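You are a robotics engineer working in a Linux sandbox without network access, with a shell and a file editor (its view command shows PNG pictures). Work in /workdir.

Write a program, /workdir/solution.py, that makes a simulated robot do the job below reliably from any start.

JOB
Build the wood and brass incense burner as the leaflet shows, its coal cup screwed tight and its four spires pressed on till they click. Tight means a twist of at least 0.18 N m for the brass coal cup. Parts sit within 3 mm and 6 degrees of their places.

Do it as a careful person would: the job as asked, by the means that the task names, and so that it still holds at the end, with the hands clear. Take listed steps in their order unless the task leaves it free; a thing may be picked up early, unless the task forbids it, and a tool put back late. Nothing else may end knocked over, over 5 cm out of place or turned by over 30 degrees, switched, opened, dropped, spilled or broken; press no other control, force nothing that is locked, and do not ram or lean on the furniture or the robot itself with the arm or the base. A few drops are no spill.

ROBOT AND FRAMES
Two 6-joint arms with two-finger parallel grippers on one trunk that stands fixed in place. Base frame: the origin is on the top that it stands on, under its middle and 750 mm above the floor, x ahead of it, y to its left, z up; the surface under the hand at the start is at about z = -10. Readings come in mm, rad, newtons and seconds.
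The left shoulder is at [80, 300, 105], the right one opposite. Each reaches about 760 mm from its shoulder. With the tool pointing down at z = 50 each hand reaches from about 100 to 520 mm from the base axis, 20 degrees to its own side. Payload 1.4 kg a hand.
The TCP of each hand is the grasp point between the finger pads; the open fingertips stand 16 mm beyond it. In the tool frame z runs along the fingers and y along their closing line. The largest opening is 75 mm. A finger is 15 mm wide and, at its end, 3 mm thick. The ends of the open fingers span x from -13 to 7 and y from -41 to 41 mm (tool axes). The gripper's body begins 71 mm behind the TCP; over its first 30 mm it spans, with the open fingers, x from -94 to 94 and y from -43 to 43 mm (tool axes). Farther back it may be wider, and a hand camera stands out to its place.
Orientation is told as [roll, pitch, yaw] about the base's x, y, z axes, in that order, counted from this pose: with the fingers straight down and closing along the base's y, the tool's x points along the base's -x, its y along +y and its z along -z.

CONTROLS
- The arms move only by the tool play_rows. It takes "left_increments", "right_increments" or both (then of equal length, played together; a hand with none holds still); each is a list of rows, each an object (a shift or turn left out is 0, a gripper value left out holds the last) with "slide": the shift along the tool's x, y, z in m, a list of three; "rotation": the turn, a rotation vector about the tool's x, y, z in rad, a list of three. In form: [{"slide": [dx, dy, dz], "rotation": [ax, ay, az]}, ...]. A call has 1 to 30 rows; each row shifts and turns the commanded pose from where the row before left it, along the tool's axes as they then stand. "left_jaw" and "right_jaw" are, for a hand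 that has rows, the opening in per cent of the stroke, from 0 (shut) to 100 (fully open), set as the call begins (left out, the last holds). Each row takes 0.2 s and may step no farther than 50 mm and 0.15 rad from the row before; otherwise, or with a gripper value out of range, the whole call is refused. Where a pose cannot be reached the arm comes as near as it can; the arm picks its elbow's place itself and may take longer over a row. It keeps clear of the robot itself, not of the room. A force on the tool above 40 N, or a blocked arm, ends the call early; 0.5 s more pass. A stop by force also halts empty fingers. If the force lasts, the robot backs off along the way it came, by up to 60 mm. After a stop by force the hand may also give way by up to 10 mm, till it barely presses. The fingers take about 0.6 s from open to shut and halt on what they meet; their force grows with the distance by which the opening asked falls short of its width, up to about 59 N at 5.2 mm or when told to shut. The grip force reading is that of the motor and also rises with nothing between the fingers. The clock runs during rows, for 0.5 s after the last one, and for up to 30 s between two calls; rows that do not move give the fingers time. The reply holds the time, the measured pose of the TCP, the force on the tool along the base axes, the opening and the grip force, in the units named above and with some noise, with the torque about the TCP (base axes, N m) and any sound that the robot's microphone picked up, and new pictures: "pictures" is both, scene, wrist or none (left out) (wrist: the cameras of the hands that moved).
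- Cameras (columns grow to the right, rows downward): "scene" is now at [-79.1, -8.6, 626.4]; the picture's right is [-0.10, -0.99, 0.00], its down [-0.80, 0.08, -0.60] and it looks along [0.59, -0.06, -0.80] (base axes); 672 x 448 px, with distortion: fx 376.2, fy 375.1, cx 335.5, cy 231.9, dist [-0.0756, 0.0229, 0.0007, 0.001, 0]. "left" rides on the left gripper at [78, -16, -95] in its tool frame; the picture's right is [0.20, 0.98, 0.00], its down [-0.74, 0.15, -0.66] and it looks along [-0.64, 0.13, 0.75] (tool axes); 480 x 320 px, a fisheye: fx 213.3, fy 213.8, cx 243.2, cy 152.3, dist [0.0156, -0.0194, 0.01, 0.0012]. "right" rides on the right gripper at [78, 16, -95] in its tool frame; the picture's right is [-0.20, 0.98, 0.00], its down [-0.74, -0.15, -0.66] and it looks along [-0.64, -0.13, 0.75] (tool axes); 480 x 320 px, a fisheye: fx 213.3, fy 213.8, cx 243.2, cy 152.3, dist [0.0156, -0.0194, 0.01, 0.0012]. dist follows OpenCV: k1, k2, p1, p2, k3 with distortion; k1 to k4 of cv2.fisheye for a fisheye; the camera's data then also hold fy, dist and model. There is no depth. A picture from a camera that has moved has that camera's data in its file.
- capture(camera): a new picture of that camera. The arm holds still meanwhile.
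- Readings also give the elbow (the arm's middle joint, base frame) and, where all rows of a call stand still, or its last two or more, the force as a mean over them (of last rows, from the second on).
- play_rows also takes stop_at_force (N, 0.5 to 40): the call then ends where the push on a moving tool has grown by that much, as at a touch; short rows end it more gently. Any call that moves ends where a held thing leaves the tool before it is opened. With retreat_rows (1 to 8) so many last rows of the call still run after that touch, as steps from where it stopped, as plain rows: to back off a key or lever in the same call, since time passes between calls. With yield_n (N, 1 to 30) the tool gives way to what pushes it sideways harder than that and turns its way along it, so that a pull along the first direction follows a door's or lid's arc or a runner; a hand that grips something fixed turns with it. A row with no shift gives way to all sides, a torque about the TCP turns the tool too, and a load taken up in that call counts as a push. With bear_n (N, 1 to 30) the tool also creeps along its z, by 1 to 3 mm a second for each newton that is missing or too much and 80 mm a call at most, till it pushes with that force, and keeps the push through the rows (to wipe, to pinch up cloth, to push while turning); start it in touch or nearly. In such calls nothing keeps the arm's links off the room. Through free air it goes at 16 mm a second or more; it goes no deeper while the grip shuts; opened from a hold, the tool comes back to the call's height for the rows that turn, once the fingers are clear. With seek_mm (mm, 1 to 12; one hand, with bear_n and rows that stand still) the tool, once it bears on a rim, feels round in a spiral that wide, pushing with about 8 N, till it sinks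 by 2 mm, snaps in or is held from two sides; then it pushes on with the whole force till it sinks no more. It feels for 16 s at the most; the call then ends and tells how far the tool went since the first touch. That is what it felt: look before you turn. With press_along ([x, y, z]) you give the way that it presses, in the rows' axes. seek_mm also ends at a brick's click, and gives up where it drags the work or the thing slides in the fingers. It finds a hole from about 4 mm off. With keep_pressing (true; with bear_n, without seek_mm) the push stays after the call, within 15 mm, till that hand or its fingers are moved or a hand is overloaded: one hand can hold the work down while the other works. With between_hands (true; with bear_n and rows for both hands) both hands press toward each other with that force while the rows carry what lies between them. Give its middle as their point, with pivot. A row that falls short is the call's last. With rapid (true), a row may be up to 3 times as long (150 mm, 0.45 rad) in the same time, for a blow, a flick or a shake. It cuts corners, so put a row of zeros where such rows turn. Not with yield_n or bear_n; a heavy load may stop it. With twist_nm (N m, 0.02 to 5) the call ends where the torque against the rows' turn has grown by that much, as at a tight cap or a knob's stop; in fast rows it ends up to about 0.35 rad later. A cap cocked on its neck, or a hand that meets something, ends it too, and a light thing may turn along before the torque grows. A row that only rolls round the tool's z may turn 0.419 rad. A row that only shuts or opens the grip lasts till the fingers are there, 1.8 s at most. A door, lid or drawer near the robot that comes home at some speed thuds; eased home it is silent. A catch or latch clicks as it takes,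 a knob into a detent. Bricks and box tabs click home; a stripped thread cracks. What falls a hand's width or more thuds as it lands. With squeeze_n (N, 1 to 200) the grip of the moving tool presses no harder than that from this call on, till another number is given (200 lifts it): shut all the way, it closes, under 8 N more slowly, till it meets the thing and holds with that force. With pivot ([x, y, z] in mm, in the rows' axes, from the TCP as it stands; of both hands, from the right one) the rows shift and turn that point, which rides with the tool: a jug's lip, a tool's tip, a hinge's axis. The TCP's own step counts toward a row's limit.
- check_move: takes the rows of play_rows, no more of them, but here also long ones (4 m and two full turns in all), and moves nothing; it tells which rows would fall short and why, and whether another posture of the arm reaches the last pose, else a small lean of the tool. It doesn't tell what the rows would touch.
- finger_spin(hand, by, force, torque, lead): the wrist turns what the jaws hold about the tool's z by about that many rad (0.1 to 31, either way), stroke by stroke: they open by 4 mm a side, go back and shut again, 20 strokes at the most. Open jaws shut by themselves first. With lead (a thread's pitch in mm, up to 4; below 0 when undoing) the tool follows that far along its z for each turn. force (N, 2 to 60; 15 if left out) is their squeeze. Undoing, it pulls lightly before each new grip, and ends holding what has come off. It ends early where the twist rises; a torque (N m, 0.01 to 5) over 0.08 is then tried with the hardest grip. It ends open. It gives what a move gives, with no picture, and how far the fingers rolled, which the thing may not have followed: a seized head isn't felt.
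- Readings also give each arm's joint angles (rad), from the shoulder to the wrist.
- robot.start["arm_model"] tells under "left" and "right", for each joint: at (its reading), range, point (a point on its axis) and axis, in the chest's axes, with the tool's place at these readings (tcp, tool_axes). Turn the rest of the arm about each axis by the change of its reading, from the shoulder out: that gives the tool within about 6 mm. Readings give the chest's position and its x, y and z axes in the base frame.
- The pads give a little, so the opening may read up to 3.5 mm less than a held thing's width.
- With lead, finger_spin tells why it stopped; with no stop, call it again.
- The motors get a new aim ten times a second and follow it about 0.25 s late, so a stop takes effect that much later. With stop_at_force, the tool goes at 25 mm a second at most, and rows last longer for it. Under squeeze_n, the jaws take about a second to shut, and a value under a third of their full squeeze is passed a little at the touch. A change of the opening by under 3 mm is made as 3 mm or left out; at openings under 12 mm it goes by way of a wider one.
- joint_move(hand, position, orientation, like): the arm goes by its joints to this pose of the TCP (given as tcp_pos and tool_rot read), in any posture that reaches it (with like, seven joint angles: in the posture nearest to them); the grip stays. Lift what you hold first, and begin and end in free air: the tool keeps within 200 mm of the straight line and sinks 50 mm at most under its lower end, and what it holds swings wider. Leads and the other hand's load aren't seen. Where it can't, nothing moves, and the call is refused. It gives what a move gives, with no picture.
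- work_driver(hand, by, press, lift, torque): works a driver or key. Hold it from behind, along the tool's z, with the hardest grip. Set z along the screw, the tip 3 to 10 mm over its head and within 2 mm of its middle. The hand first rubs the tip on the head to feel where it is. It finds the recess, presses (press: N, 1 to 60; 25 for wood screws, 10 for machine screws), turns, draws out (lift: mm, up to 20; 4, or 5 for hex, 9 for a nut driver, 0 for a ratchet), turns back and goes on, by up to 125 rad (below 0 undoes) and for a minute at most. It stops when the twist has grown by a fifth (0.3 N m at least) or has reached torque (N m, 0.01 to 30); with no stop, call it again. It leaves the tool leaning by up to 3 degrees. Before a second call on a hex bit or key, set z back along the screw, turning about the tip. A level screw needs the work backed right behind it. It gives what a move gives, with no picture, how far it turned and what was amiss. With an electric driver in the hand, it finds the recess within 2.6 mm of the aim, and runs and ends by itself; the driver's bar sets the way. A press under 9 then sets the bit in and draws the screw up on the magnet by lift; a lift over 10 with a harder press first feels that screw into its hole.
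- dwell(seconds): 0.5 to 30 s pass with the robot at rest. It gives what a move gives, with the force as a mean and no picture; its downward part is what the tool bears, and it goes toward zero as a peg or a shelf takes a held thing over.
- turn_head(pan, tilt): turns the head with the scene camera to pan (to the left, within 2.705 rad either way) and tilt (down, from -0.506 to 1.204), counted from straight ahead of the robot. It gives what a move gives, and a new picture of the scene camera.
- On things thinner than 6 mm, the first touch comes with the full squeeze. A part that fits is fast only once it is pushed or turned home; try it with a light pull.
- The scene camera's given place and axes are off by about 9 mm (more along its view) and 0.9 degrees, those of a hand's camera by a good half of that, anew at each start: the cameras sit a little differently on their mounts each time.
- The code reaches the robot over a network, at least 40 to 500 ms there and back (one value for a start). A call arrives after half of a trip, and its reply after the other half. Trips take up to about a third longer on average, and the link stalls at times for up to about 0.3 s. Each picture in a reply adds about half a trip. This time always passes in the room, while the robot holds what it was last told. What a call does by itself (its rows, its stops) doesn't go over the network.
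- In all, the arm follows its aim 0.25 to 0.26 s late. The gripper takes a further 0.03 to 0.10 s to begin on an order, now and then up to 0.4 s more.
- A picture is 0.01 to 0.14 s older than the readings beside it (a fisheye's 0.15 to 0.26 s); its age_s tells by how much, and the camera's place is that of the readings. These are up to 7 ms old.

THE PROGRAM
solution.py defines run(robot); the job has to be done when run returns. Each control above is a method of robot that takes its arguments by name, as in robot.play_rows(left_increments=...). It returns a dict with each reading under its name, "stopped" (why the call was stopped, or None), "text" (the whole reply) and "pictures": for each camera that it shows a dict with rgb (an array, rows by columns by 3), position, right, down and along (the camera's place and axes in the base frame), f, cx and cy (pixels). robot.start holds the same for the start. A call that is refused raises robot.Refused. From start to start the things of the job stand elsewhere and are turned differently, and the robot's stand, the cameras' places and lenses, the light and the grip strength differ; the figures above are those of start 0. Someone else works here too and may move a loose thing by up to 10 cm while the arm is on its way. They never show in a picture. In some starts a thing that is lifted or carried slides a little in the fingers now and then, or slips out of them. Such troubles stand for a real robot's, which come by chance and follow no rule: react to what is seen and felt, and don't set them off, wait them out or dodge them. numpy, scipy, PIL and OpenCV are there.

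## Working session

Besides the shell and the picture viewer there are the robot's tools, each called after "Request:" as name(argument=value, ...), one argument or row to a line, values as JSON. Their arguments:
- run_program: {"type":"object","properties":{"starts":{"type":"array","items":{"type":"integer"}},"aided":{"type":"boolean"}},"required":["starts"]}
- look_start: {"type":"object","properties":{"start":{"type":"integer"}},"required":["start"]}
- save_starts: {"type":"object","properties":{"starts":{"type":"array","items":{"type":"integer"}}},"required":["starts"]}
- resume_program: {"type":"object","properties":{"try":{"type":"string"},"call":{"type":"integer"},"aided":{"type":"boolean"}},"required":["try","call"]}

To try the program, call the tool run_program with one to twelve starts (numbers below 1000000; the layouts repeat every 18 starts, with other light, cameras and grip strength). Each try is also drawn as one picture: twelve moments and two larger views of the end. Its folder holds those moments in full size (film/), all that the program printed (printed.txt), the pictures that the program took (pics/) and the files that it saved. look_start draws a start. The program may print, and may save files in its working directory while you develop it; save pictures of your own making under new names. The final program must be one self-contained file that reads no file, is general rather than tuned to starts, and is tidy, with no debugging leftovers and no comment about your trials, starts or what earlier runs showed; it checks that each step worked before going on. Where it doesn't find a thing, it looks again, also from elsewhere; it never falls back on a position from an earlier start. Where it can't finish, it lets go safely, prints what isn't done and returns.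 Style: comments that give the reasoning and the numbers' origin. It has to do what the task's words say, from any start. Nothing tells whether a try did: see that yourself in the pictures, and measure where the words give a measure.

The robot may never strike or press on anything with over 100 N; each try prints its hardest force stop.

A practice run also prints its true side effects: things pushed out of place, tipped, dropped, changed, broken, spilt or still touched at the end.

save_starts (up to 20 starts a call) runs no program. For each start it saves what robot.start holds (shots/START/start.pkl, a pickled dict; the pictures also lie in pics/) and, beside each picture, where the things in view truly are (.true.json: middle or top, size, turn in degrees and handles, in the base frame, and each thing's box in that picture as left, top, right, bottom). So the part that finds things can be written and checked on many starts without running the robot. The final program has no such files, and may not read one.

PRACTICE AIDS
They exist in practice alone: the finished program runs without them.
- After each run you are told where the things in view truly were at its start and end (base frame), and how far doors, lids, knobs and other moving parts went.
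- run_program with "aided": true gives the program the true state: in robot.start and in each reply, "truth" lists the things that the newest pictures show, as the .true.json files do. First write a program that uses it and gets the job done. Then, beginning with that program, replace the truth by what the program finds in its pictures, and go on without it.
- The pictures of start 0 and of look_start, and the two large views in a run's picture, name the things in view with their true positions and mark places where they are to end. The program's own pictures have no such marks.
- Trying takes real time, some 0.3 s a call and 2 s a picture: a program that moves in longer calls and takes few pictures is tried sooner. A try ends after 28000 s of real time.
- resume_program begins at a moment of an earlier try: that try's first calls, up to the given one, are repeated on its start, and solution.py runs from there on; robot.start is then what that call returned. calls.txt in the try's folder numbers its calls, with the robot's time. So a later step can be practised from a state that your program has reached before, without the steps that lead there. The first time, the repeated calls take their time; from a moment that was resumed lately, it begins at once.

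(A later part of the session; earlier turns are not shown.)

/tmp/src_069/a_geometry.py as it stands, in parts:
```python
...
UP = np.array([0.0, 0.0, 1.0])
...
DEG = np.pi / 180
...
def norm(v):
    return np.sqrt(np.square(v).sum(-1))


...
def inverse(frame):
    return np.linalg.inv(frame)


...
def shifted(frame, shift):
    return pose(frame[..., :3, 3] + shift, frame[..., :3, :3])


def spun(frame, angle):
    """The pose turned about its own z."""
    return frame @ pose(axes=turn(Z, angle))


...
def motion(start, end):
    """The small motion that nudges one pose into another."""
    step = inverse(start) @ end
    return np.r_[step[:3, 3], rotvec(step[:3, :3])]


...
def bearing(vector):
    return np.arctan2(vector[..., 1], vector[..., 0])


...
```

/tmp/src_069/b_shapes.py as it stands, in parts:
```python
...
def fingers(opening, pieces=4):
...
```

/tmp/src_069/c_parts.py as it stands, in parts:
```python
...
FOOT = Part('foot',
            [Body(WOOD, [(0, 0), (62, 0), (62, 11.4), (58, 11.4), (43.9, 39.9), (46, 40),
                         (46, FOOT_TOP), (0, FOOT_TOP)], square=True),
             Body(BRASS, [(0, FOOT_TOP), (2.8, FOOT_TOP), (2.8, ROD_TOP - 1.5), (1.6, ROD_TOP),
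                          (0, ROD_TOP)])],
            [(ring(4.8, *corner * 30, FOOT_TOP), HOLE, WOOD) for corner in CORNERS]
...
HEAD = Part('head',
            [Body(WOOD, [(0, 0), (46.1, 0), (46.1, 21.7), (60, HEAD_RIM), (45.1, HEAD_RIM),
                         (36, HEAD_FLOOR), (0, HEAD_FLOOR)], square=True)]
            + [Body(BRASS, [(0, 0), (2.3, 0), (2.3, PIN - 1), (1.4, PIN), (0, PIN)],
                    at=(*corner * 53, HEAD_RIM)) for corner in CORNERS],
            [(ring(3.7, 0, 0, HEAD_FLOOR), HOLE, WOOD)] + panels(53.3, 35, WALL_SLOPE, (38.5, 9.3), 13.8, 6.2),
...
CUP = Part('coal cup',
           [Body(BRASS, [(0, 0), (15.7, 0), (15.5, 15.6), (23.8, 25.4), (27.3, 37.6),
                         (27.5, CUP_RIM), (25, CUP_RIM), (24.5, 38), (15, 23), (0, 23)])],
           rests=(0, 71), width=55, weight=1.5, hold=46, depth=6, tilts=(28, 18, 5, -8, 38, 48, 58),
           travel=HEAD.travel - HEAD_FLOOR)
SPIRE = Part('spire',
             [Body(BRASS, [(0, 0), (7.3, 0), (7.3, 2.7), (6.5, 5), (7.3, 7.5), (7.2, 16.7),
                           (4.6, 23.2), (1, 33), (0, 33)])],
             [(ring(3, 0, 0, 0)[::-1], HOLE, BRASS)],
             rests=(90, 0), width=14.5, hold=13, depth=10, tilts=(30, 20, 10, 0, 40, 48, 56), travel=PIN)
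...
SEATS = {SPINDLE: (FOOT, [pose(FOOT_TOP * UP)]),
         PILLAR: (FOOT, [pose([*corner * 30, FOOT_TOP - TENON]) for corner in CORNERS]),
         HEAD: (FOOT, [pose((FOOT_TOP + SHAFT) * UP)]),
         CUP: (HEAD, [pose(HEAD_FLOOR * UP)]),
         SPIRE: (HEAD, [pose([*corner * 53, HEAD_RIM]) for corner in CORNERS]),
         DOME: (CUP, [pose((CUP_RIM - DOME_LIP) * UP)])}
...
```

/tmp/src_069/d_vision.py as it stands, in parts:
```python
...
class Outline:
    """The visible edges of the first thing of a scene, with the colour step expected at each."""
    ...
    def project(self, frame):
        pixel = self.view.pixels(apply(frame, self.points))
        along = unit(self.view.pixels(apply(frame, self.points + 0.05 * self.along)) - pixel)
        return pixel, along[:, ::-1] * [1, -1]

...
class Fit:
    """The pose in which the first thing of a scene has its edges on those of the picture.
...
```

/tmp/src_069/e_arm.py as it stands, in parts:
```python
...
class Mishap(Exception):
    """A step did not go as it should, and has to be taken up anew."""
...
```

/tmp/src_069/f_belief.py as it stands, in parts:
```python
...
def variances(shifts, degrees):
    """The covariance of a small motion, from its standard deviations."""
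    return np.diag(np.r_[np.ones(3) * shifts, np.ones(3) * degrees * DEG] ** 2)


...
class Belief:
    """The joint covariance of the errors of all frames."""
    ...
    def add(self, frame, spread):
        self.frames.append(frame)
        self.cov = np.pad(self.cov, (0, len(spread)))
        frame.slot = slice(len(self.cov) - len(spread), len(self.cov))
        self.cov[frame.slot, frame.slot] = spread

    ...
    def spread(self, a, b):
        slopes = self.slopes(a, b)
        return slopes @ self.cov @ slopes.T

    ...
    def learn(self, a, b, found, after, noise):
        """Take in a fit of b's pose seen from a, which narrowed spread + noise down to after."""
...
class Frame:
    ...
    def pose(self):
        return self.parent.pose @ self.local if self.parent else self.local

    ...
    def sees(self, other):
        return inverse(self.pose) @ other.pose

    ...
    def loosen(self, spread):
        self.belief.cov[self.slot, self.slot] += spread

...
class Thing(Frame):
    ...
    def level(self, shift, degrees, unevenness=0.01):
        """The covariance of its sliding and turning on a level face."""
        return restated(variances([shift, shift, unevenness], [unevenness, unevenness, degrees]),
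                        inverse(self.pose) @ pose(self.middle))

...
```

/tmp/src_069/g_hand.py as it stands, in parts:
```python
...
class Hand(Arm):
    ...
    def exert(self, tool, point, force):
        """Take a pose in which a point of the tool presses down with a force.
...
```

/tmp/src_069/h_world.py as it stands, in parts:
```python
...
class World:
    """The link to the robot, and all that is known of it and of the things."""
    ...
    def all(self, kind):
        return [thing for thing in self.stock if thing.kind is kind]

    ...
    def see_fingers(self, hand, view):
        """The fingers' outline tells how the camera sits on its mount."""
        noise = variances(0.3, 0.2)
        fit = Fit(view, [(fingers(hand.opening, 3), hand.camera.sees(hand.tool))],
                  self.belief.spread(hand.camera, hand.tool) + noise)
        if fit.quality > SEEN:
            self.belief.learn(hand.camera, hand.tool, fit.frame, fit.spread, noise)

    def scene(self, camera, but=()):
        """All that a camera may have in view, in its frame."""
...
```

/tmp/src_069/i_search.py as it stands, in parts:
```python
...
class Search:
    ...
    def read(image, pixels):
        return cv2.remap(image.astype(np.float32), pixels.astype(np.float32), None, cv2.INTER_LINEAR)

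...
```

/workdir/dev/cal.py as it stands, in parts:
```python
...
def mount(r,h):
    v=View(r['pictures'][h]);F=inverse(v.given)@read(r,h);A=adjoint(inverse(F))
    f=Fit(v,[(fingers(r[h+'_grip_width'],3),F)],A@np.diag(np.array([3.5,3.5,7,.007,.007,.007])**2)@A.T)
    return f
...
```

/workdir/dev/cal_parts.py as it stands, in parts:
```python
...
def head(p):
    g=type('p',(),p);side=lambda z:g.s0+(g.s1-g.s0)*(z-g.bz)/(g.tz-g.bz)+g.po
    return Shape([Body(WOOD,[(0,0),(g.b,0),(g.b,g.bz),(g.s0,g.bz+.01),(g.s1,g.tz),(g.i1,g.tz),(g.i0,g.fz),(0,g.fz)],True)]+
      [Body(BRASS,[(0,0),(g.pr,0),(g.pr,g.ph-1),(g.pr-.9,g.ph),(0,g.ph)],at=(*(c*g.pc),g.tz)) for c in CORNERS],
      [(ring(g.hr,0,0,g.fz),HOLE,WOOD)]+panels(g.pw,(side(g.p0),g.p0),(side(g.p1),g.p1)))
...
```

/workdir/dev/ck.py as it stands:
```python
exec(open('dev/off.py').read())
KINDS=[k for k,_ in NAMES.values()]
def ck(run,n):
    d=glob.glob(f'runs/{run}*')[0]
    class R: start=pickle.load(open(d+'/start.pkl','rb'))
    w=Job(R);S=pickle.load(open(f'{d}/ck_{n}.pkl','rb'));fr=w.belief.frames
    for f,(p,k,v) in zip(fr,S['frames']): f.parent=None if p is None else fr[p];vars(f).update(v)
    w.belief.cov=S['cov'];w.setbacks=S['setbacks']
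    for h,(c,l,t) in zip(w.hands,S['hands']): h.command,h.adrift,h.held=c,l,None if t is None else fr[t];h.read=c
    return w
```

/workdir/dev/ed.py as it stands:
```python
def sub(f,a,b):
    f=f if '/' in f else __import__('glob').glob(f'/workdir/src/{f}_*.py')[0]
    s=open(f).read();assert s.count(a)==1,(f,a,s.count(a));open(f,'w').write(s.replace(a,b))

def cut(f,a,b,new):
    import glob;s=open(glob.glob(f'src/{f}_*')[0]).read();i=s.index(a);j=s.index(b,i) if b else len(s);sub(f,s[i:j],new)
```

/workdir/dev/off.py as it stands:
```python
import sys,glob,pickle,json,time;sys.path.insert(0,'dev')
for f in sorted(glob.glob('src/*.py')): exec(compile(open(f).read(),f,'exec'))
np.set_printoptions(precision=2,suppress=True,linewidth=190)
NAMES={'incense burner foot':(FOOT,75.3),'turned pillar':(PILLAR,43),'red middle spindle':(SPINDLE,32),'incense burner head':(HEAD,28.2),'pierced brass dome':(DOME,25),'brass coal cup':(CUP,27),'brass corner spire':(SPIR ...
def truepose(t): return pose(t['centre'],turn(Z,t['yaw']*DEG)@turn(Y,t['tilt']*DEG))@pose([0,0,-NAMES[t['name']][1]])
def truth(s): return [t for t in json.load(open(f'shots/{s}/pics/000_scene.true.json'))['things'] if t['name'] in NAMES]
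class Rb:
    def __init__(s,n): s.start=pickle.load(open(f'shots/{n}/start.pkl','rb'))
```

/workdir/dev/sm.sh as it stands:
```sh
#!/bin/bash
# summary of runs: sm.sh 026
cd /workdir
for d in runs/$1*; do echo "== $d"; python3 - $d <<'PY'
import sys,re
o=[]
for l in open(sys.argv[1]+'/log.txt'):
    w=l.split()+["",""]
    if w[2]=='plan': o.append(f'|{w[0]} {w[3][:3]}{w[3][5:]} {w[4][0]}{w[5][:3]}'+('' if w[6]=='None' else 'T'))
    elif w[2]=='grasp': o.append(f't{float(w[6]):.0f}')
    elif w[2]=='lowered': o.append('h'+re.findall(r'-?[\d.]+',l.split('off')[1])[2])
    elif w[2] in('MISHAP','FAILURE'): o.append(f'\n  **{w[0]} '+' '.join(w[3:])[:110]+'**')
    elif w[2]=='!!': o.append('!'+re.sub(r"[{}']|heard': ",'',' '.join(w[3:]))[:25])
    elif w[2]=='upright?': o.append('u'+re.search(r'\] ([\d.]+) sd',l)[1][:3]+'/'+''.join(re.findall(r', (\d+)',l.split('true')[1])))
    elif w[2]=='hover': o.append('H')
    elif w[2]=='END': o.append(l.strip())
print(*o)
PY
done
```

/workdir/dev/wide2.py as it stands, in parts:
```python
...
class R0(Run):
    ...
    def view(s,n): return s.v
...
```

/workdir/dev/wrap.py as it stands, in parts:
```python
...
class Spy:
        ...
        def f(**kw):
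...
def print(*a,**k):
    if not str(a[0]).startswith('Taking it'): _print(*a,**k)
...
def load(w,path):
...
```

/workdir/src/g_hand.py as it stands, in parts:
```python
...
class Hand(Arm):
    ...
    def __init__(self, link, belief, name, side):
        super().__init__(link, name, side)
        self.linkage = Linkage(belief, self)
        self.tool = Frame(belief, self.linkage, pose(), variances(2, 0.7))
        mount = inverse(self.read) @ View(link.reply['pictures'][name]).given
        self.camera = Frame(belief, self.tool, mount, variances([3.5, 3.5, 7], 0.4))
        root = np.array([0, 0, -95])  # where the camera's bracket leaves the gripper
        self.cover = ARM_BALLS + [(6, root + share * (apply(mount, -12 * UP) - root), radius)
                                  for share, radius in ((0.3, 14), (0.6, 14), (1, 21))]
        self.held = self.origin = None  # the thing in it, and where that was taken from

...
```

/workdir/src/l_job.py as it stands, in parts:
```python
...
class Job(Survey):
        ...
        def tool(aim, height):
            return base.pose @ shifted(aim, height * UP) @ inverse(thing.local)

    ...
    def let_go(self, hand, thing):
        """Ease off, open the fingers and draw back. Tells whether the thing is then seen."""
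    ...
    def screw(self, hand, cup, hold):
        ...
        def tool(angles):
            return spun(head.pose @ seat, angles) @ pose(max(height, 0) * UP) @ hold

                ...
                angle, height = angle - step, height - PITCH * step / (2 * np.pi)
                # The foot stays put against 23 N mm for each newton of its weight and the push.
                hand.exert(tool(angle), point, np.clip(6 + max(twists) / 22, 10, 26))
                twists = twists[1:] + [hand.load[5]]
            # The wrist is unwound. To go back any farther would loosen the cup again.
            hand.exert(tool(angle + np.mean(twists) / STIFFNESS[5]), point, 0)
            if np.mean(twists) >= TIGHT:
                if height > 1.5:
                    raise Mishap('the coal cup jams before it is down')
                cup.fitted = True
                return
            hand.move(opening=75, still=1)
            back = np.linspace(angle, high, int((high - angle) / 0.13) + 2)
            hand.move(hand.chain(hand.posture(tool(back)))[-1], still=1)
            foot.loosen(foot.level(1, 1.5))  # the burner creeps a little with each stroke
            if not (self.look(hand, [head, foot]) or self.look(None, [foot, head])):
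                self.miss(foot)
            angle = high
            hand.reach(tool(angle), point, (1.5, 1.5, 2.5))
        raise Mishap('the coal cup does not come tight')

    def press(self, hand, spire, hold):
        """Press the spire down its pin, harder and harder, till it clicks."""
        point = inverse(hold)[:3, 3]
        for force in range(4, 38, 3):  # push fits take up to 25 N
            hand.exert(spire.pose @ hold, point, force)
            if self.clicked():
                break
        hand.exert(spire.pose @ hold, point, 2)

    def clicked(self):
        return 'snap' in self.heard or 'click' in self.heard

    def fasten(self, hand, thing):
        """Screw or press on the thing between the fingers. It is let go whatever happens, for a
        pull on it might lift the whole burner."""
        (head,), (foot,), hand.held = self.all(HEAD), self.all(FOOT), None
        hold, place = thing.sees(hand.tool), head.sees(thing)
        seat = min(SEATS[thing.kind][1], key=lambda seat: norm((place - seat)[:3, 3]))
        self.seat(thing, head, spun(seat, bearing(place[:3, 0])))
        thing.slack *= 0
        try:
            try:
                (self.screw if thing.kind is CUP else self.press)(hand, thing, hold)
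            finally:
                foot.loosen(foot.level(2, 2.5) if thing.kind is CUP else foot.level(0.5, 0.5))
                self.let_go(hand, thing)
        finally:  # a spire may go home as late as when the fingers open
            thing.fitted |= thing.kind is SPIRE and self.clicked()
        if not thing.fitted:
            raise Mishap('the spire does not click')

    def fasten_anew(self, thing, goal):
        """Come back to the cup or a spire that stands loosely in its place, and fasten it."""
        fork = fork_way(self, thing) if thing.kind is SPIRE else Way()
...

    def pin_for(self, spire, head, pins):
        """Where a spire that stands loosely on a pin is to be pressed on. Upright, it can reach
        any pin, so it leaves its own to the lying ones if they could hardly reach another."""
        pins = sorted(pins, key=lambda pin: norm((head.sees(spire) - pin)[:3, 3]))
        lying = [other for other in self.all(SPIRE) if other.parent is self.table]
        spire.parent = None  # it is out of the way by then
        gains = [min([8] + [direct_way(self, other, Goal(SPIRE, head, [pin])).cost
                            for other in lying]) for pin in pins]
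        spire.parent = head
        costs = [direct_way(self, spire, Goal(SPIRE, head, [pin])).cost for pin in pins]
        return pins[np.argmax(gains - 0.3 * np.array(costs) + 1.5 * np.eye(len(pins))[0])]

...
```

```bash
cd /workdir && cat > dev/t1.py <<'E'
exec(open('dev/ck.py').read())
np.set_printoptions(precision=1,suppress=True,linewidth=200)
ns=sorted(int(f.split('_')[-1][:-4]) for f in glob.glob('runs/066_start112/ck_*'))
for n in ns[:22]:
    w=ck('066_start112',n);h=w.hands[0]
    w0=ck('066_start112',ns[0]) if n==ns[0] else w0
    m=motion(w0.hands[0].camera.local,h.camera.local)
    t=motion(pose(),h.tool.local)
    print(n,h.linkage.errors/DEG,t[:3],t[3:]/DEG,m[:3],m[3:]/DEG)
E
python3 dev/t1.py; dev/sm.sh 066_start112 | cut -c1-900 | head -12; sed -n '/^class Linkage/,/^class Thing/p' src/f_belief.py
```

```text
19 [[-1.6 -1.2  0.2  1.1  1.  -1.1]
 [ 0.   0.2 -0.  -0.   0.   0. ]
 [-0.  -0.   0.   0.   0.  -0. ]] [ 0.6 -0.4 -0.2] [-0.2 -0.2  0.1] [ 0. -0.  0.] [-0. -0.  0.]
64 [[-0.3 -1.   1.   0.   0.1 -2. ]
 [ 0.  -0.9 -0.2 -0.1 -0.1  0. ]
 [ 0.   0.   0.   0.   0.1 -0.1]] [ 3.1 -1.6 -3.5] [-0.6 -1.2  0.3] [ 1.2  0.1 -2.2] [-0.2 -0.1 -0. ]
99 [[-0.8 -1.4  1.  -0.9  0.6 -1.9]
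 [ 0.  -1.1 -0.1 -0.1 -0.4 -0. ]
 [ 0.   0.   0.  -0.  -0.1  0.1]] [ 5.  -0.1 -4.7] [-0.3 -0.2  0.2] [ 1.4  0.6 -3.2] [-0.  0. -0.]
137 [[-0.7 -1.3  1.  -1.   0.7 -1.9]
 [ 0.  -1.1 -0.1 -0.1 -0.3 -0. ]
 [-0.   0.   0.  -0.  -0.   0. ]] [ 4.8 -0.2 -4.8] [-0.3 -0.1  0.2] [ 1.4  0.6 -3.2] [-0.  0. -0.]
170 [[-0.7 -1.3  1.  -1.1  0.7 -1.9]
 [ 0.  -1.1 -0.1 -0.1 -0.3 -0. ]
 [-0.   0.   0.  -0.  -0.   0. ]] [ 4.6 -0.1 -4.8] [-0.3 -0.1  0.2] [ 1.4  0.6 -3.1] [ 0.  0. -0.]
211 [[-0.7 -1.1  0.8 -1.2  0.6 -2. ]
 [ 0.  -1.1 -0.2 -0.2 -0.3 -0. ]
 [-0.  -0.  -0.   0.1 -0.1 -0. ]] [ 4.3  0.4 -5.8] [-0.5 -0.   0.1] [ 1.7  0.7 -3.5] [-0.  -0.  -0.1]
248 [[-0.8 -1.   0.7 -1.2  0.6 -2. ]
 [ 0.  -1.1 -0.2 -0.1 -0.3 -0. ]
 [-0.  -0.  -0.   0.  -0.  -0. ]] [ 4.1  0.3 -6.1] [-0.6 -0.   0.1] [ 1.7  0.7 -3.5] [-0.  -0.  -0.1]
444 [[-0.8 -0.8  0.7 -1.2  0.6 -2. ]
 [ 0.  -1.1 -0.2 -0.2 -0.3 -0. ]
 [-0.  -0.  -0.   0.  -0.  -0. ]] [ 4.3  0.2 -6. ] [-0.5 -0.   0.1] [ 1.7  0.7 -3.5] [-0.  -0.  -0.1]
454 [[-0.8 -0.9  0.4 -1.3  0.5 -1.9]
 [ 0.  -1.  -0.4 -0.5 -0.3 -0. ]
 [-0.  -0.  -0.  -0.1 -0.  -0. ]] [ 4.4  0.2 -6.1] [-0.6 -0.   0.1] [ 1.7  0.7 -3.6] [-0.  -0.  -0.1]
456 [[-0.8 -0.9  0.4 -1.3  0.5 -1.9]
 [ 0.  -1.  -0.4 -0.5 -0.3 -0. ]
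 [-0.  -0.  -0.  -0.  -0.  -0. ]] [ 4.4  0.2 -6.1] [-0.6 -0.   0.1] [ 1.7  0.7 -3.6] [-0.  -0.  -0.1]
464 [[-1.  -0.7  0.4 -1.6  0.6 -1.7]
 [ 0.  -1.  -0.4 -0.8 -0.3 -0. ]
 [-0.   0.   0.  -0.  -0.   0. ]] [ 4.8  0.2 -6. ] [-0.5 -0.   0.1] [ 1.7  0.7 -3.6] [-0.  -0.  -0.1]
466 [[-1.  -0.7  0.4 -1.6  0.6 -1.7]
 [ 0.  -1.  -0.4 -0.8 -0.3 -0. ]
 [-0.   0.   0.  -0.  -0.   0. ]] [ 4.8  0.2 -6. ] [-0.5 -0.   0.1] [ 1.7  0.7 -3.6] [-0.  -0.  -0.1]
508 [[-0.9 -0.8  0.4 -1.6  0.6 -1.8]
 [ 0.  -1.  -0.4 -0.8 -0.3 -0. ]
 [-0.   0.   0.  -0.  -0.   0. ]] [ 4.9  0.2 -6. ] [-0.5 -0.   0.1] [ 1.7  0.7 -3.6] [-0.  -0.  -0.1]
534 [[-1.  -0.8  0.2 -1.2  0.5 -2.1]
 [ 0.  -1.  -0.4 -0.8 -0.2 -0. ]
 [ 0.   0.  -0.   0.   0.1 -0. ]] [ 4.9  0.1 -6. ] [-0.5  0.   0.1] [ 1.7  0.7 -3.6] [-0.  -0.  -0.1]
535 [[-1.  -0.8  0.2 -1.2  0.5 -2.1]
 [ 0.  -1.  -0.4 -0.8 -0.2 -0. ]
 [ 0.   0.  -0.   0.   0.1 -0. ]] [ 4.9  0.1 -6. ] [-0.5  0.   0.1] [ 1.7  0.7 -3.6] [-0.  -0.  -0.1]
559 [[-1.  -0.8  0.2 -1.2  0.5 -2.1]
 [ 0.  -1.  -0.4 -0.8 -0.2 -0. ]
 [ 0.1 -0.  -0.  -0.   0.   0. ]] [ 4.9  0.1 -6.1] [-0.5  0.   0.1] [ 1.7  0.7 -3.6] [-0.  -0.  -0.1]
560 [[-1.  -0.8  0.2 -1.2  0.5 -2.1]
 [ 0.  -1.  -0.4 -0.8 -0.2 -0. ]
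 [ 0.1 -0.  -0.  -0.   0.   0. ]] [ 4.9  0.1 -6.1] [-0.5  0.   0.1] [ 1.7  0.7 -3.6] [-0.  -0.  -0.1]
583 [[-1.1 -0.7  0.1 -1.2  0.6 -2.1]
 [ 0.  -1.  -0.5 -0.8 -0.2 -0. ]
 [ 0.1  0.  -0.   0.   0.1  0. ]] [ 4.9  0.1 -6.1] [-0.5  0.   0.1] [ 1.7  0.7 -3.6] [-0.  -0.  -0.1]
584 [[-1.1 -0.7  0.1 -1.2  0.6 -2.1]
 [ 0.  -1.  -0.5 -0.8 -0.2 -0. ]
 [ 0.1  0.  -0.   0.   0.1  0. ]] [ 4.9  0.1 -6.1] [-0.5  0.   0.1] [ 1.7  0.7 -3.6] [-0.  -0.  -0.1]
603 [[-1.1 -0.7  0.1 -1.2  0.6 -2.1]
 [ 0.  -1.  -0.5 -0.7 -0.2 -0. ]
 [ 0.1 -0.  -0.   0.   0.   0. ]] [ 4.9  0.1 -6.2] [-0.5  0.   0.1] [ 1.7  0.7 -3.7] [-0.  -0.  -0.1]
611 [[-0.9 -0.6 -0.  -1.2  0.6 -2. ]
 [ 0.  -0.9 -0.5 -0.9 -0.3 -0. ]
 [ 0.1  0.   0.  -0.   0.1  0.1]] [ 4.8  0.2 -6.1] [-0.5  0.   0.1] [ 1.7  0.7 -3.6] [-0.  -0.  -0.1]
613 [[-0.9 -0.6 -0.  -1.2  0.6 -2. ]
 [ 0.  -0.9 -0.5 -0.9 -0.3 -0. ]
 [ 0.1  0.   0.  -0.   0.1  0.1]] [ 4.8  0.2 -6.1] [-0.5  0.   0.1] [ 1.7  0.7 -3.6] [-0.  -0.  -0.1]
== runs/066_start112
H H |19 spi l0.3 t40 h-0.2 |64 pil0 l0.6 t32 h0.2 u0.3/0 |99 pil3 r0.1 t25 h0.9 u0.5/0 u0.2/1 |137 pil2 r0.0 t24 h0.3 u0.4/0 |170 pil1 l0.0 t24 h1.2 u0.2/1 |211 hea r0.5 t32 h0.5 |248 cup r1.0 t28 h4.1 |444 spi3 l1.2 
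  **454 the left hand met something on its way  ** |456 spi0 l1.6 
  **464 the left hand met something on its way  ** |466 spi2 r1.8 t90 h-1.5 t30 
  **530 the spire does not click  ** t30 
  **555 the spire does not click  ** t30 
  **579 the spire does not click  ** t30 !snap   |603 spi3 l1.2 
  **611 the left hand met something on its way  ** |613 spi3 l1.4 
  **621 the left hand met something on its way  ** |623 spi3 l1.7 
  **631 the left hand met something on its way  ** |633 spi3 l1.5 
  **641 the left hand met something on its way  ** |643 spi3 l1.8 
  **651 the left hand met something on its way  ** |653 spi3 l1.9 
class Linkage(Frame):
    """An arm's end on its stand. Each joint is off its reading by a fixed offset, by a sag
    that grows with the lever of the hand's weight, and by play that changes as it moves."""

    OFFSET = np.array([1.5, 1.5, 1.5, 2.5, 2.5, 2.5]) * DEG
    SAG = np.array([0.01, 0.6, 0.6, 1.0, 1.0, 0.01]) * DEG  # for 300 mm of lever
    PLAY = np.array([0.12, 0.12, 0.12, 0.22, 0.22, 0.22]) * DEG

    def __init__(self, belief, arm):
        self.arm, self.errors = arm, np.zeros((3, 6))
        self.angles = arm.solve(arm.read)
        stand = Frame(belief, None, pose(arm.base), variances(4, [1, 1, 0.01]))
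        spread = np.diag(np.r_[self.OFFSET, self.SAG, self.PLAY] ** 2)
        super().__init__(belief, stand, shifted(arm.read, -arm.base), spread)
        self.slack = np.diag(np.r_[2 * self.PLAY, np.zeros(6), 2 * self.PLAY] ** 2)

    def levers(self, angles):
        *links, tool = self.arm.chain(angles)
        weight = apply(tool, [-44, 0, -120])  # the gripper's motor
        return np.stack([np.cross(link[..., :3, joint[0]], weight - link[..., :3, 3])[..., 2]
                         for link, joint in zip(links, JOINTS)], -1) / 300

    def bend(self, angles):
        """What the joints truly stand at, beyond these readings."""
        offset, sag, play = self.errors
        return offset + sag * self.levers(angles) + play

    def own_slopes(self):
        joints = (adjoint(self.parent.pose @ pose(self.local[:3, 3]))
                  @ self.arm.jacobian(self.angles + self.bend(self.angles)))
        return np.hstack([joints, joints * self.levers(self.angles), joints])

    def correct(self, error):
        self.errors += error.reshape(3, 6)
        self.local = shifted(self.arm.chain(self.angles + self.bend(self.angles))[-1], -self.arm.base)

    def follow(self):
        """Take in the arm's new reading. The farther it went, the less is known of its play."""
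        angles = self.arm.solve(self.arm.read)
        kept = np.exp(-norm(angles - self.angles) / 0.25)
        self.angles, cov = angles, self.belief.cov
        play = slice(self.slot.stop - 6, self.slot.stop)
        cov[play] *= kept
        cov[:, play] *= kept
        cov[play, play] += np.diag((1 - kept ** 2) * self.PLAY ** 2)
        self.errors[2] *= kept
        self.correct(np.zeros(18))


class Thing(Frame):
```

```bash
cd /workdir && cat src/h_world.py | sed -n 1,150p; for d in runs/06[0-6]* runs/05[5-9]*; do [ -f $d/ck_0.pkl ] || true; grep -hE "^[0-9]+ [0-9]+s (left|right) " $d/log.txt | sed 's/.*\] \[\([^]]*\)\]$/\1/' ; done | python3 -c "
import sys,numpy as np
a=np.array([[float(x) for x in l.split()] for l in sys.stdin if len(l.split())==3]);a=np.unique(a,axis=0);print(len(a),a.mean(0),a.std(0));al=a@[-.64,0,.75];print(np.sort(al).round(0)[[0,1,2,3,4,5,6,7,8,9,10,12,15,20,-20,-10,-5,-3,-2,-1]])"
```

```text
# --------------------------------------------------------------------------------------
# The table with all that is on it: looking at it, and keeping clear of it.
# --------------------------------------------------------------------------------------

# A thing counts as seen if the first share of its edges lies where it should: the shiny
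# cup often shows no more. Chance and half-right fits stay under the second.
SEEN, SURE = 0.45, 0.64


class World:
    """The link to the robot, and all that is known of it and of the things."""

    def __init__(self, robot):
        self.robot, self.reply = robot, robot.start
        self.belief = Belief()
        # The top lies up to a centimetre under the base's origin.
        self.table = Frame(self.belief, None, pose(-5 * UP), variances([0.01, 0.01, 4], 0.01))
        self.hands = [Hand(self, self.belief, 'left', 1), Hand(self, self.belief, 'right', -1)]
        self.neck = Frame(self.belief, None, pose(), variances(0, 0))
        self.eye = Frame(self.belief, self.neck, pose(), variances([6, 6, 12], 0.8))
        self.stock = [Thing(self.belief, kind) for kind in
                      [LEAFLET, FOOT, HEAD, HOLDER, TIN, CUP, DOME, SPINDLE] + [PILLAR, SPIRE] * 4]
        self.heard = ''
        self.setbacks, self.dice = 0, np.random.default_rng(0)
        self.daring = 0  # how much of the margin to the robot's own body is given up
        for hand in self.hands:
            self.see_fingers(hand, View(robot.start['pictures'][hand.name]))

    @property
    def things(self):
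        return [thing for thing in self.stock if thing.known]

    def all(self, kind):
        return [thing for thing in self.stock if thing.kind is kind]

    def call(self, control, **arguments):
        try:
            self.reply = getattr(self.robot, control)(**arguments)
        except self.robot.Refused as refusal:
            raise Mishap(f'{control} was refused: {refusal}') from refusal
        self.heard += str(self.reply.get('heard') or '')
        for hand in self.hands:
            hand.hear(self.reply)
            hand.linkage.follow()
        return self.reply

    def picture(self, hand=None):
        """A new picture from a hand's camera, or from the scene camera, and that camera."""
        name = hand.name if hand else 'scene'
        view = View(self.robot.capture(camera=name)['pictures'][name])
        if not hand:
            self.neck.local = view.given
        return view, hand.camera if hand else self.eye

    def see_fingers(self, hand, view):
        """The fingers' outline tells how the camera sits on its mount."""
        noise = variances(0.3, 0.2)
        fit = Fit(view, [(fingers(hand.opening, 3), hand.camera.sees(hand.tool))],
                  self.belief.spread(hand.camera, hand.tool) + noise)
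        if fit.quality > SEEN:
            self.belief.learn(hand.camera, hand.tool, fit.frame, fit.spread, noise)

    def scene(self, camera, but=()):
        """All that a camera may have in view, in its frame."""
        eye = inverse(camera.pose)
        scene = [(thing.kind.shape, eye @ thing.pose) for thing in self.things if thing not in but]
        for hand in self.hands:
            middles, radii = hand.balls(hand.linkage.angles)
            count = len(ARM_BALLS) if camera is hand.camera else None
            scene += [(fingers(hand.opening), eye @ hand.tool.pose),
                      (Shape([Balls(middles[:count], radii[:count])]), eye)]
        return scene

    def orient(self, view, camera, thing, changes, leeway):
        """If a thing fits the picture badly, try it in poses that are changed in these ways."""
        spread, scene = self.belief.spread(camera, thing) + leeway, self.scene(camera, [thing])

        def quality(change):
            return Fit(view, [(thing.kind.shape, camera.sees(thing) @ change)] + scene,
                       restated(spread, inverse(change))).quality

        present = quality(pose())
        if present < 0.8:
            best = max(changes, key=quality)
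            if quality(best) > max(present + 0.1, 0.6):
                thing.loosen(leeway)
                thing.restate(best)

    def see(self, view, camera, thing):
        """Correct the belief by a thing's outline.

        Returns how well it fits, 0 if it is not there, or None if it is hidden."""
        if view.fisheye and thing.parent is self.table and lean(thing.pose) > 20 * DEG:
            # Which way a lying thing points is hard to tell from afar.
            turns = inverse(thing.pose) @ about(thing.middle, turn(Z, SPINS)) @ thing.pose
            self.orient(view, camera, thing, turns, thing.level(5, 10))
        start = camera.sees(thing)
        # What a fit cannot know: the model's size is good to 0.3 per cent, which tells as distance.
        middle = thing.kind.body.middle
        noise = variances(0.15, 0.25)
        noise[:3, :3] += np.outer(*[0.003 * (inverse(start)[:3, 3] - middle)] * 2)
        noise = restated(noise, pose(middle))
        family = [thing] + [other for other in self.things if other.parent.rides_on(thing)]
        scene = [(each.kind.shape, camera.sees(each)) for each in family] + self.scene(camera, family)
        tight = self.belief.spread(camera, thing) + noise
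        # What is fitted, or shown by other things in this picture to be in place, has not moved.
        doubted = (self.belief.chain(camera, thing) - view.confirmed
                   - {other for other in self.stock if other.fitted})
        slack, slopes = self.belief.slack(doubted), self.belief.slopes(camera, thing)
        fit, loose = (Fit(view, scene, spread, len(family))
                      for spread in (tight, tight + slopes @ slack @ slopes.T))
        # More is asked of a close look that says that something has moved unnoticed, and of
        # one at a square thing, since that sets the arm's errors for all that follows.
        strict = SURE if view.fisheye and (thing.kind is not CUP or thing.fitted) else SEEN
        square = thing.kind in (FOOT, HEAD, HOLDER)
        needed = strict if square else SEEN
        if (loose.quality > max(strict, fit.quality - 0.03)
                and len(loose.outline.points) > 100 * square  # a mere corner fits many places
                and loose.evidence(loose.prior) > loose.evidence(tight) + 5):
            fit = loose
        if fit.quality <= needed or fit.surprise() > 40:
            return 0 if fit.visible() else None
        self.belief.cov += slack * (fit is loose)
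        self.belief.learn(camera, thing, fit.frame, fit.spread, noise)
        view.confirmed |= doubted | {thing}
        return fit.quality

    def see_all(self, view, camera, things):
        """How well each thing fits. Those that show most go first, for they mislead least."""
        def edges(thing):
            scene = [(thing.kind.shape, camera.sees(thing))] + self.scene(camera, [thing])
            return len(Outline(view, scene).points)

        return {thing: self.see(view, camera, thing) for thing in sorted(things, key=edges)[::-1]}

    def look(self, hand, things):
        """Take a picture and look for these things in it. Returns those seen."""
        return [thing for thing, seen in self.see_all(*self.picture(hand), things).items() if seen]

    def around(self, place, reach):
        return [thing for thing in self.things if thing.kind not in (LEAFLET, TIN)
                and norm(thing.middle - place) < reach + thing.kind.body.extent]

    def gaps(self, points, but=()):
        """How far points are from the nearest thing."""
        gaps = np.full(points.shape[:-1], float(NEAR))
        for thing in self.things:
            if thing not in but:
                local = apply(inverse(thing.pose), points)
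                for body in thing.kind.shape.bodies:
75 [ 0.66133333 -0.01733333 -1.23733333] [1.12769894 0.4688634  1.53924426]
[-8. -4. -3. -3. -2. -2. -2. -2. -2. -2. -2. -2. -2. -2. -1. -1.  0.  4.
  4.  8.]
```

```bash
cd /workdir && cat > dev/t2.py <<'E'
exec(open('dev/ck.py').read())
import re
np.set_printoptions(precision=1,suppress=True,linewidth=200)
old=World.see_fingers;Q=[]
def sf(s,h,v):
    noise = variances(0.3, 0.2)
    fit = Fit(v, [(fingers(h.opening, 3), h.camera.sees(h.tool))], s.belief.spread(h.camera, h.tool) + noise)
    c0=h.camera.local.copy();old(s,h,v);Q.append((fit.quality,motion(c0,h.camera.local),np.sqrt(s.belief.spread(h.tool,h.camera).diagonal()),v,h))
World.see_fingers=sf
seen=set()
for d in sorted(glob.glob('runs/06[0-6]*')+glob.glob('runs/05[3-9]*'))[::-1]:
    try: L=open(d+'/log.txt').read()
    except: continue
    if d[9:] in seen or not L.startswith(('0 ','1 ','2 ','3 ','4 ','5 ','6 ','7 ','8 ')): continue
    seen.add(d[9:])
    class R: start=pickle.load(open(d+'/start.pkl','rb'))
    Q.clear();w=Job(R)
    o=[]
    for (q,m,sd,v,h) in Q:
        t=re.findall(rf'^\d+ \d+s {h.name} .*\[([^\]]*)\]$',L,re.M)
        t=np.array(t[-1].split(),float)@[-.64,0,.75] if t else 0
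        o.append(f'q{q:.2f} z{m[2]:.0f}±{sd[2]:.1f} t{t:.1f}')
        if d[9:]=='start112' and h.name=='left':
            im=cv2.resize((255*(R.start['pictures']['left']['rgb'][...,::-1]/255.)**.6).astype(np.uint8),None,fx=2,fy=2);F=h.camera.sees(h.tool)
            for p in Outline(v,[(fingers(h.opening,3),F)]).project(F)[0]:
                x,y=np.round(p*2+.5).astype(int);im[y,x]=(0,255,0)
            cv2.imwrite('v/a.png',im)
    print(d[14:],*o,end=' | ')
E
python3 dev/t2.py
```

```text
115 q0.94 z8±0.4 t-1.4 q0.86 z1±0.4 t-1.2 | 114 q0.63 z-1±0.4 t8.2 q0.95 z-7±0.4 t-1.9 | 113 q0.97 z4±0.4 t-1.6 q0.96 z-4±0.5 t-1.7 | 112 q0.51 z-7±1.2 t-7.8 q0.94 z-3±0.4 t-4.1 | 111 q0.93 z2±0.4 t-1.2 q0.94 z-1±0.4 t-1.8 | 110 q0.53 z-1±0.7 t3.6 q0.96 z6±0.4 t-2.1 | 109 q0.98 z-2±0.4 t-1.7 q0.92 z-3±0.5 t-1.7 | 108 q0.98 z-8±0.4 t-0.7 q0.86 z-8±0.6 t-2.7 | 107 q0.94 z-5±0.4 t-2.3 q0.93 z1±0.4 t-1.9 | 106 q0.98 z-5±0.4 t-1.0 q0.96 z8±0.4 t-2.8 | 105 q0.95 z6±0.4 t-1.3 q0.95 z-2±0.4 t-1.8 | 104 q0.96 z-12±0.4 t-1.9 q0.97 z2±0.4 t-1.4 | 99 q0.90 z-5±0.4 t-1.4 q0.53 z-1±0.8 t4.0 | 98 q0.96 z5±0.4 t-1.7 q0.89 z3±0.4 t-1.9 | 95 q0.91 z-4±0.4 t-1.8 q0.98 z-1±0.4 t-1.2 | 94 q0.55 z5±0.6 t3.3 q0.96 z-0±0.5 t-1.5 | 93 q0.93 z-1±0.4 t-1.3 q0.95 z-1±0.5 t-2.5 | 91 q0.98 z-2±0.4 t-2.4 q0.96 z-8±0.5 t-1.2 | 90 q0.98 z4±0.4 t-0.2 q0.91 z6±0.5 t-1.3 | 88 q0.97 z-5±0.4 t-1.6 q0.92 z-2±0.5 t-2.2 | 103 q0.97 z-3±0.4 t-1.3 q0.98 z-1±0.4 t-1.2 | 102 q0.98 z-0±0.4 t-0.5 q0.89 z-5±0.5 t-1.5 | 101 q0.97 z5±0.4 t-0.8 q0.92 z5±0.4 t-1.7 | 100 q0.99 z-3±0.4 t-1.4 q0.98 z-2±0.4 t-1.7 | 97 q0.96 z-3±0.4 t-2.1 q0.88 z6±0.4 t-1.6 | 96 q0.81 z4±0.5 t-1.5 q0.97 z4±0.4 t-2.4 | 92 q0.88 z2±0.5 t-0.5 q0.93 z-0±0.4 t-1.7 | 89 q0.94 z4±0.4 t-1.0 q0.96 z3±0.4 t-1.0 | 87 q0.96 z3±0.4 t-2.1 q0.95 z5±0.4 t-1.4 | 86 q0.97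 z-1±0.4 t-1.3 q0.96 z2±0.4 t-0.6 | 85 q0.94 z-0±0.4 t-1.1 q0.96 z-11±0.4 t-1.6 | 84 q0.97 z-6±0.4 t-0.4 q0.84 z0±0.5 t-0.4 | 83 q0.97 z2±0.4 t-0.5 q0.89 z-6±0.5 t-0.3 | 82 q0.97 z-10±0.4 t-1.0 q0.93 z-1±0.5 t-0.1 | 81 q0.97 z6±0.4 t-0.2 q0.95 z-11±0.4 t-2.0 | 80 q0.97 z1±0.4 t-2.3 q0.89 z11±0.4 t-2.4 | 78 q0.86 z-1±0.4 t-0.1 q0.98 z10±0.4 t-1.1 | 76 q0.96 z-6±0.4 t-1.5 q0.95 z2±0.5 t-1.3 | 75 q0.91 z5±0.4 t0.0 q0.94 z7±0.5 t-1.1 | 73 q0.96 z-2±0.4 t-0.4 q0.96 z6±0.4 t-1.8 | 72 q0.99 z3±0.4 t-0.9 q0.90 z-3±0.5 t-1.4 | 
```

View /workdir/v/a.png

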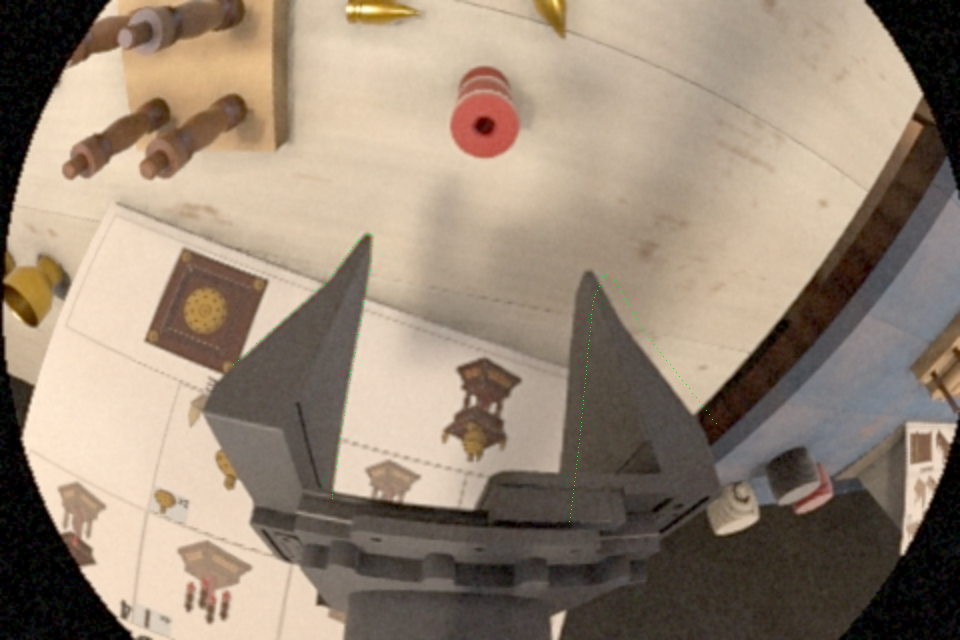

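```bash
cd /workdir && sed -n '/^class Fit/,$p' src/d_vision.py; sed -n '/def take_stock/,$p' src/k_survey.py
```

```text
class Fit:
    """The pose in which the first thing of a scene has its edges on those of the picture.

    The spread is the covariance of its pose, as a small motion: first before, then after.
    Count is how many of the scene's first things move as one."""

    def __init__(self, view, scene, spread, count=1):
        start = scene[0][1]
        self.start, self.prior = start, spread
        self.frame, self.spread, self.quality = start, spread, 0.0
        self.outline = Outline(view, scene)
        if not self.visible():
            return
        flow = self.outline.flow(start)
        doubt = float(np.einsum('npi,ij,npj->n', flow, spread, flow).mean()) ** 0.5  # in pixels
        if doubt > 1.5 and self.outline.plain.mean() > 0.25:
            mean = flow.mean(0)
            wander = mean @ spread @ mean.T + np.eye(2)
            shift = self.outline.slide(start, wander)
            self.frame = nudged(start, spread @ mean.T @ inverse(wander) @ shift)
        for reach in (9, 6) * (doubt > 12) + (6, 4) * (doubt > 4) + (3, 2, 2):
            moved = [(shape, self.frame @ inverse(start) @ frame) for shape, frame in scene[:count]]
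            self.outline = Outline(view, moved + scene[count:])
            if not self.visible():
                return
            self.outline.match(self.frame, reach)
            self.settle(reach / 4)
        self.quality = self.outline.quality(self.frame)

    def visible(self):
        return np.where(self.outline.plain, 1, 0.25).sum() >= 12

    def shift(self):
        return motion(self.start, self.frame)

    def surprise(self):
        """The square of how many standard deviations the fit lies from where it began."""
        return self.shift() @ inverse(self.prior) @ self.shift()

    def evidence(self, spread):
        """The log likelihood of the edges found, but for a constant, had this been the spread."""
        pull = inverse(self.spread) @ self.shift()
        known = inverse(self.spread) - inverse(self.prior) + inverse(spread)
        return (pull @ inverse(known) @ pull - np.linalg.slogdet(known @ spread)[1]) / 2

    def settle(self, tolerance):
        """Least squares that let stray edges go. A seventh unknown is how much blur and
        glare swell the whole outline (0.2 px); an edge point counts as good to 0.45 px."""
        outline = self.outline
        slopes = np.c_[np.einsum('np,npi->ni', outline.across, outline.flow(self.frame)),
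                       outline.outward]
        weights = outline.trust * (outline.strength / 0.45) ** 2
        prior, swell = np.eye(7) / 0.2 ** 2, 0.0
        prior[:6, :6] = inverse(self.prior)
        for _ in range(4):
            misses = outline.misses(self.frame) + swell * outline.outward
            weighted = slopes.T * weights / (1 + (misses / tolerance) ** 2) ** 2
            after = inverse(weighted @ slopes + prior)
            step = -after @ (weighted @ misses + prior @ np.r_[self.shift(), swell])
            self.frame, swell = nudged(self.frame, step[:6]), swell + step[6]
        self.spread = after[:6, :6]


    def take_stock(self):
        for hand in self.hands:
            # Nothing is known yet. Rearing at the shoulder takes a hand up and no farther out.
            hand.play(hand.sweep([hand.solve(hand.command) + [0, -0.5, 0.1, 0, 0, 0]]))
            self.park(hand)
        (leaflet,), (holder,), (foot,) = map(self.all, (LEAFLET, HOLDER, FOOT))
        for pillar, seat in zip(self.all(PILLAR), HOLDER_SEATS):
            self.seat(pillar, holder, seat)  # each is looked at closely before it is taken
        for pan in PANS:
            if not leaflet.known:
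                self.face(pan)
                Search(self, *self.picture()).find_leaflet(leaflet)
        for pan in PANS:
            if len(self.things) < len(self.stock):
                self.face(pan)
                Search(self, *self.picture()).find_parts()
        self.face(bearing(foot.middle - self.eye.pose[:3, 3]))
        # A hand may be 30 mm off its readings. It learns that from on high, over a large thing.
        for hand in self.hands:
            for thing in self.all(FOOT) + self.all(HEAD) + self.all(HOLDER):
                with contextlib.suppress(Mishap):
                    if thing.known and self.look(self.hover(thing.middle + 90 * UP, [hand]), [thing]):
                        break
```

```bash
cd /workdir && python3 - <<'E'
exec(open('dev/ed.py').read())
cut('h','    def see_fingers(','    def scene(','''    def see_fingers(self, hand, view):
        """The fingers' outline tells how the camera sits on its mount. A fit that begins at a
        wrong distance settles on one finger only, so several are tried."""
        noise = variances(0.3, 0.2)
        spread = self.belief.spread(hand.camera, hand.tool) + noise
        starts = [shifted(hand.camera.sees(hand.tool), far * UP) for far in range(-20, 21, 5)]
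        fit = max((Fit(view, [(fingers(hand.opening, 3), start)], spread) for start in starts),
                  key=lambda fit: fit.quality)
        if fit.quality > 0.75:  # one finger alone gives about a half
            self.belief.learn(hand.camera, hand.tool, fit.frame, fit.spread, noise)
            hand.calibrated = True

''')
sub('h','''            self.neck.local = view.given
''','''            self.neck.local = view.given
        elif not hand.calibrated:
            self.see_fingers(hand, view)
''')
sub('g','''        self.held = self.origin = None''','''        self.calibrated = False  # whether the camera has yet seen where the fingers are
        self.held = self.origin = None''')
E
cat > dev/t2.py <<'E'
exec(open('dev/ck.py').read())
import re,time
np.set_printoptions(precision=2,suppress=True,linewidth=200)
old=Belief.learn;Q=[]
oF=Fit.__init__
def nF(s,*a): oF(s,*a);Q.append(s)
Fit.__init__=nF
seen=set();A=[];t0=time.time()
for d in sorted(glob.glob('runs/*/start.pkl')+glob.glob('shots/*/start.pkl')):
    n=re.findall(r'\d+',d)[-1]
    if n in seen: continue
    seen.add(n)
    class R: start=pickle.load(open(d,'rb'))
    Q.clear();w=Job(R)
    for h,q in zip(w.hands,(Q[:9],Q[9:])):
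        b=max(q,key=lambda f:f.quality);z=lambda f:inverse(f.frame)[:3,3]
        same=[f for f in q if norm(z(f)-z(b))<1.5];other=max([f.quality for f in q if f not in same],default=0)
        A.append((b.quality,len(same),other,int(n),h.side,norm(h.tool.sees(h.camera)[:3,3]-z(b))))
A=np.array(A);print(len(A),(time.time()-t0)/len(A));print(A[A[:,0].argsort()[:6]]);print(A[A[:,1].argsort()[:5]]);print(A[(-A[:,2]).argsort()[:6]]);print(A[:,5].max())
E
python3 dev/t2.py
```

```text
286 0.2472050156626668
[[   0.81    4.      0.56 1033.     -1.      0.15]
 [   0.82    4.      0.63   96.      1.      0.2 ]
 [   0.82    4.      0.6    43.     -1.      0.18]
 [   0.83    4.      0.59    6.      1.      0.36]
 [   0.84    5.      0.59   42.      1.      0.28]
 [   0.84    4.      0.5    84.     -1.      0.15]]
[[   0.91    3.      0.54    9.      1.      0.06]
 [   0.88    3.      0.62 1015.     -1.      0.19]
 [   0.9     3.      0.52 1032.      1.      0.28]
 [   0.9     3.      0.57 1018.     -1.      0.17]
 [   0.95    3.      0.76    1.     -1.      0.11]]
[[   0.95    3.      0.76    1.     -1.      0.11]
 [   0.93    4.      0.65   93.      1.      0.23]
 [   0.9     3.      0.64 1020.     -1.      0.3 ]
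 [   0.89    5.      0.64   98.     -1.      0.23]
 [   0.85    4.      0.63  114.      1.      0.27]
 [   0.82    4.      0.63   96.      1.      0.2 ]]
0.5206569885697776
```

```bash
cd /workdir && cp /tmp/src_069/j_plan.py /tmp/src_069/l_job.py src/ && python3 - <<'E'
exec(open('dev/ed.py').read())
cut('l','    def press(self, hand, spire, hold):','    def pin_for(','''    def press(self, hand, spire, hold):
        """Press the spire down its pin, harder and harder, till it clicks."""
        point = inverse(hold)[:3, 3]
        for force in range(4, 35, 3):  # push fits take up to 25 N
            hand.exert(spire.pose @ hold, point, force)
            if self.clicked():
                break
        hand.exert(spire.pose @ hold, point, 2)

    def clicked(self):
        """Whether a spire has clicked home in this move, and has not popped off again."""
        return max(self.heard.rfind('snap'), self.heard.rfind('click')) > self.heard.rfind('pop')

    def fasten(self, hand):
        """Screw or press on the held thing. It is let go whatever happens, for a pull on it
        might lift the whole burner."""
        (head,), (foot,), thing, hand.held = self.all(HEAD), self.all(FOOT), hand.held, None
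        hold, place = thing.sees(hand.tool), head.sees(thing)
        seat = min(SEATS[thing.kind][1], key=lambda seat: norm((place - seat)[:3, 3]))
        self.seat(thing, head, spun(seat, bearing(place[:3, 0])))
        thing.slack *= 0
        try:
            try:
                (self.screw if thing.kind is CUP else self.press)(hand, thing, hold)
            finally:
                foot.loosen(foot.level(2, 2.5) if thing.kind is CUP else foot.level(0.5, 0.5))
                self.let_go(hand, thing)
        finally:  # a spire may go home as late as when the fingers open
            thing.fitted |= thing.kind is SPIRE and self.clicked()
        if not thing.fitted:
            raise Mishap('the spire does not click')

''')
sub('l','''                    raise Mishap('the coal cup jams before it is down')
                return
''','''                    raise Mishap('the coal cup jams before it is down')
                cup.fitted = True
                return
''')
E
dev/mk.sh
```

```text
(no output)
```

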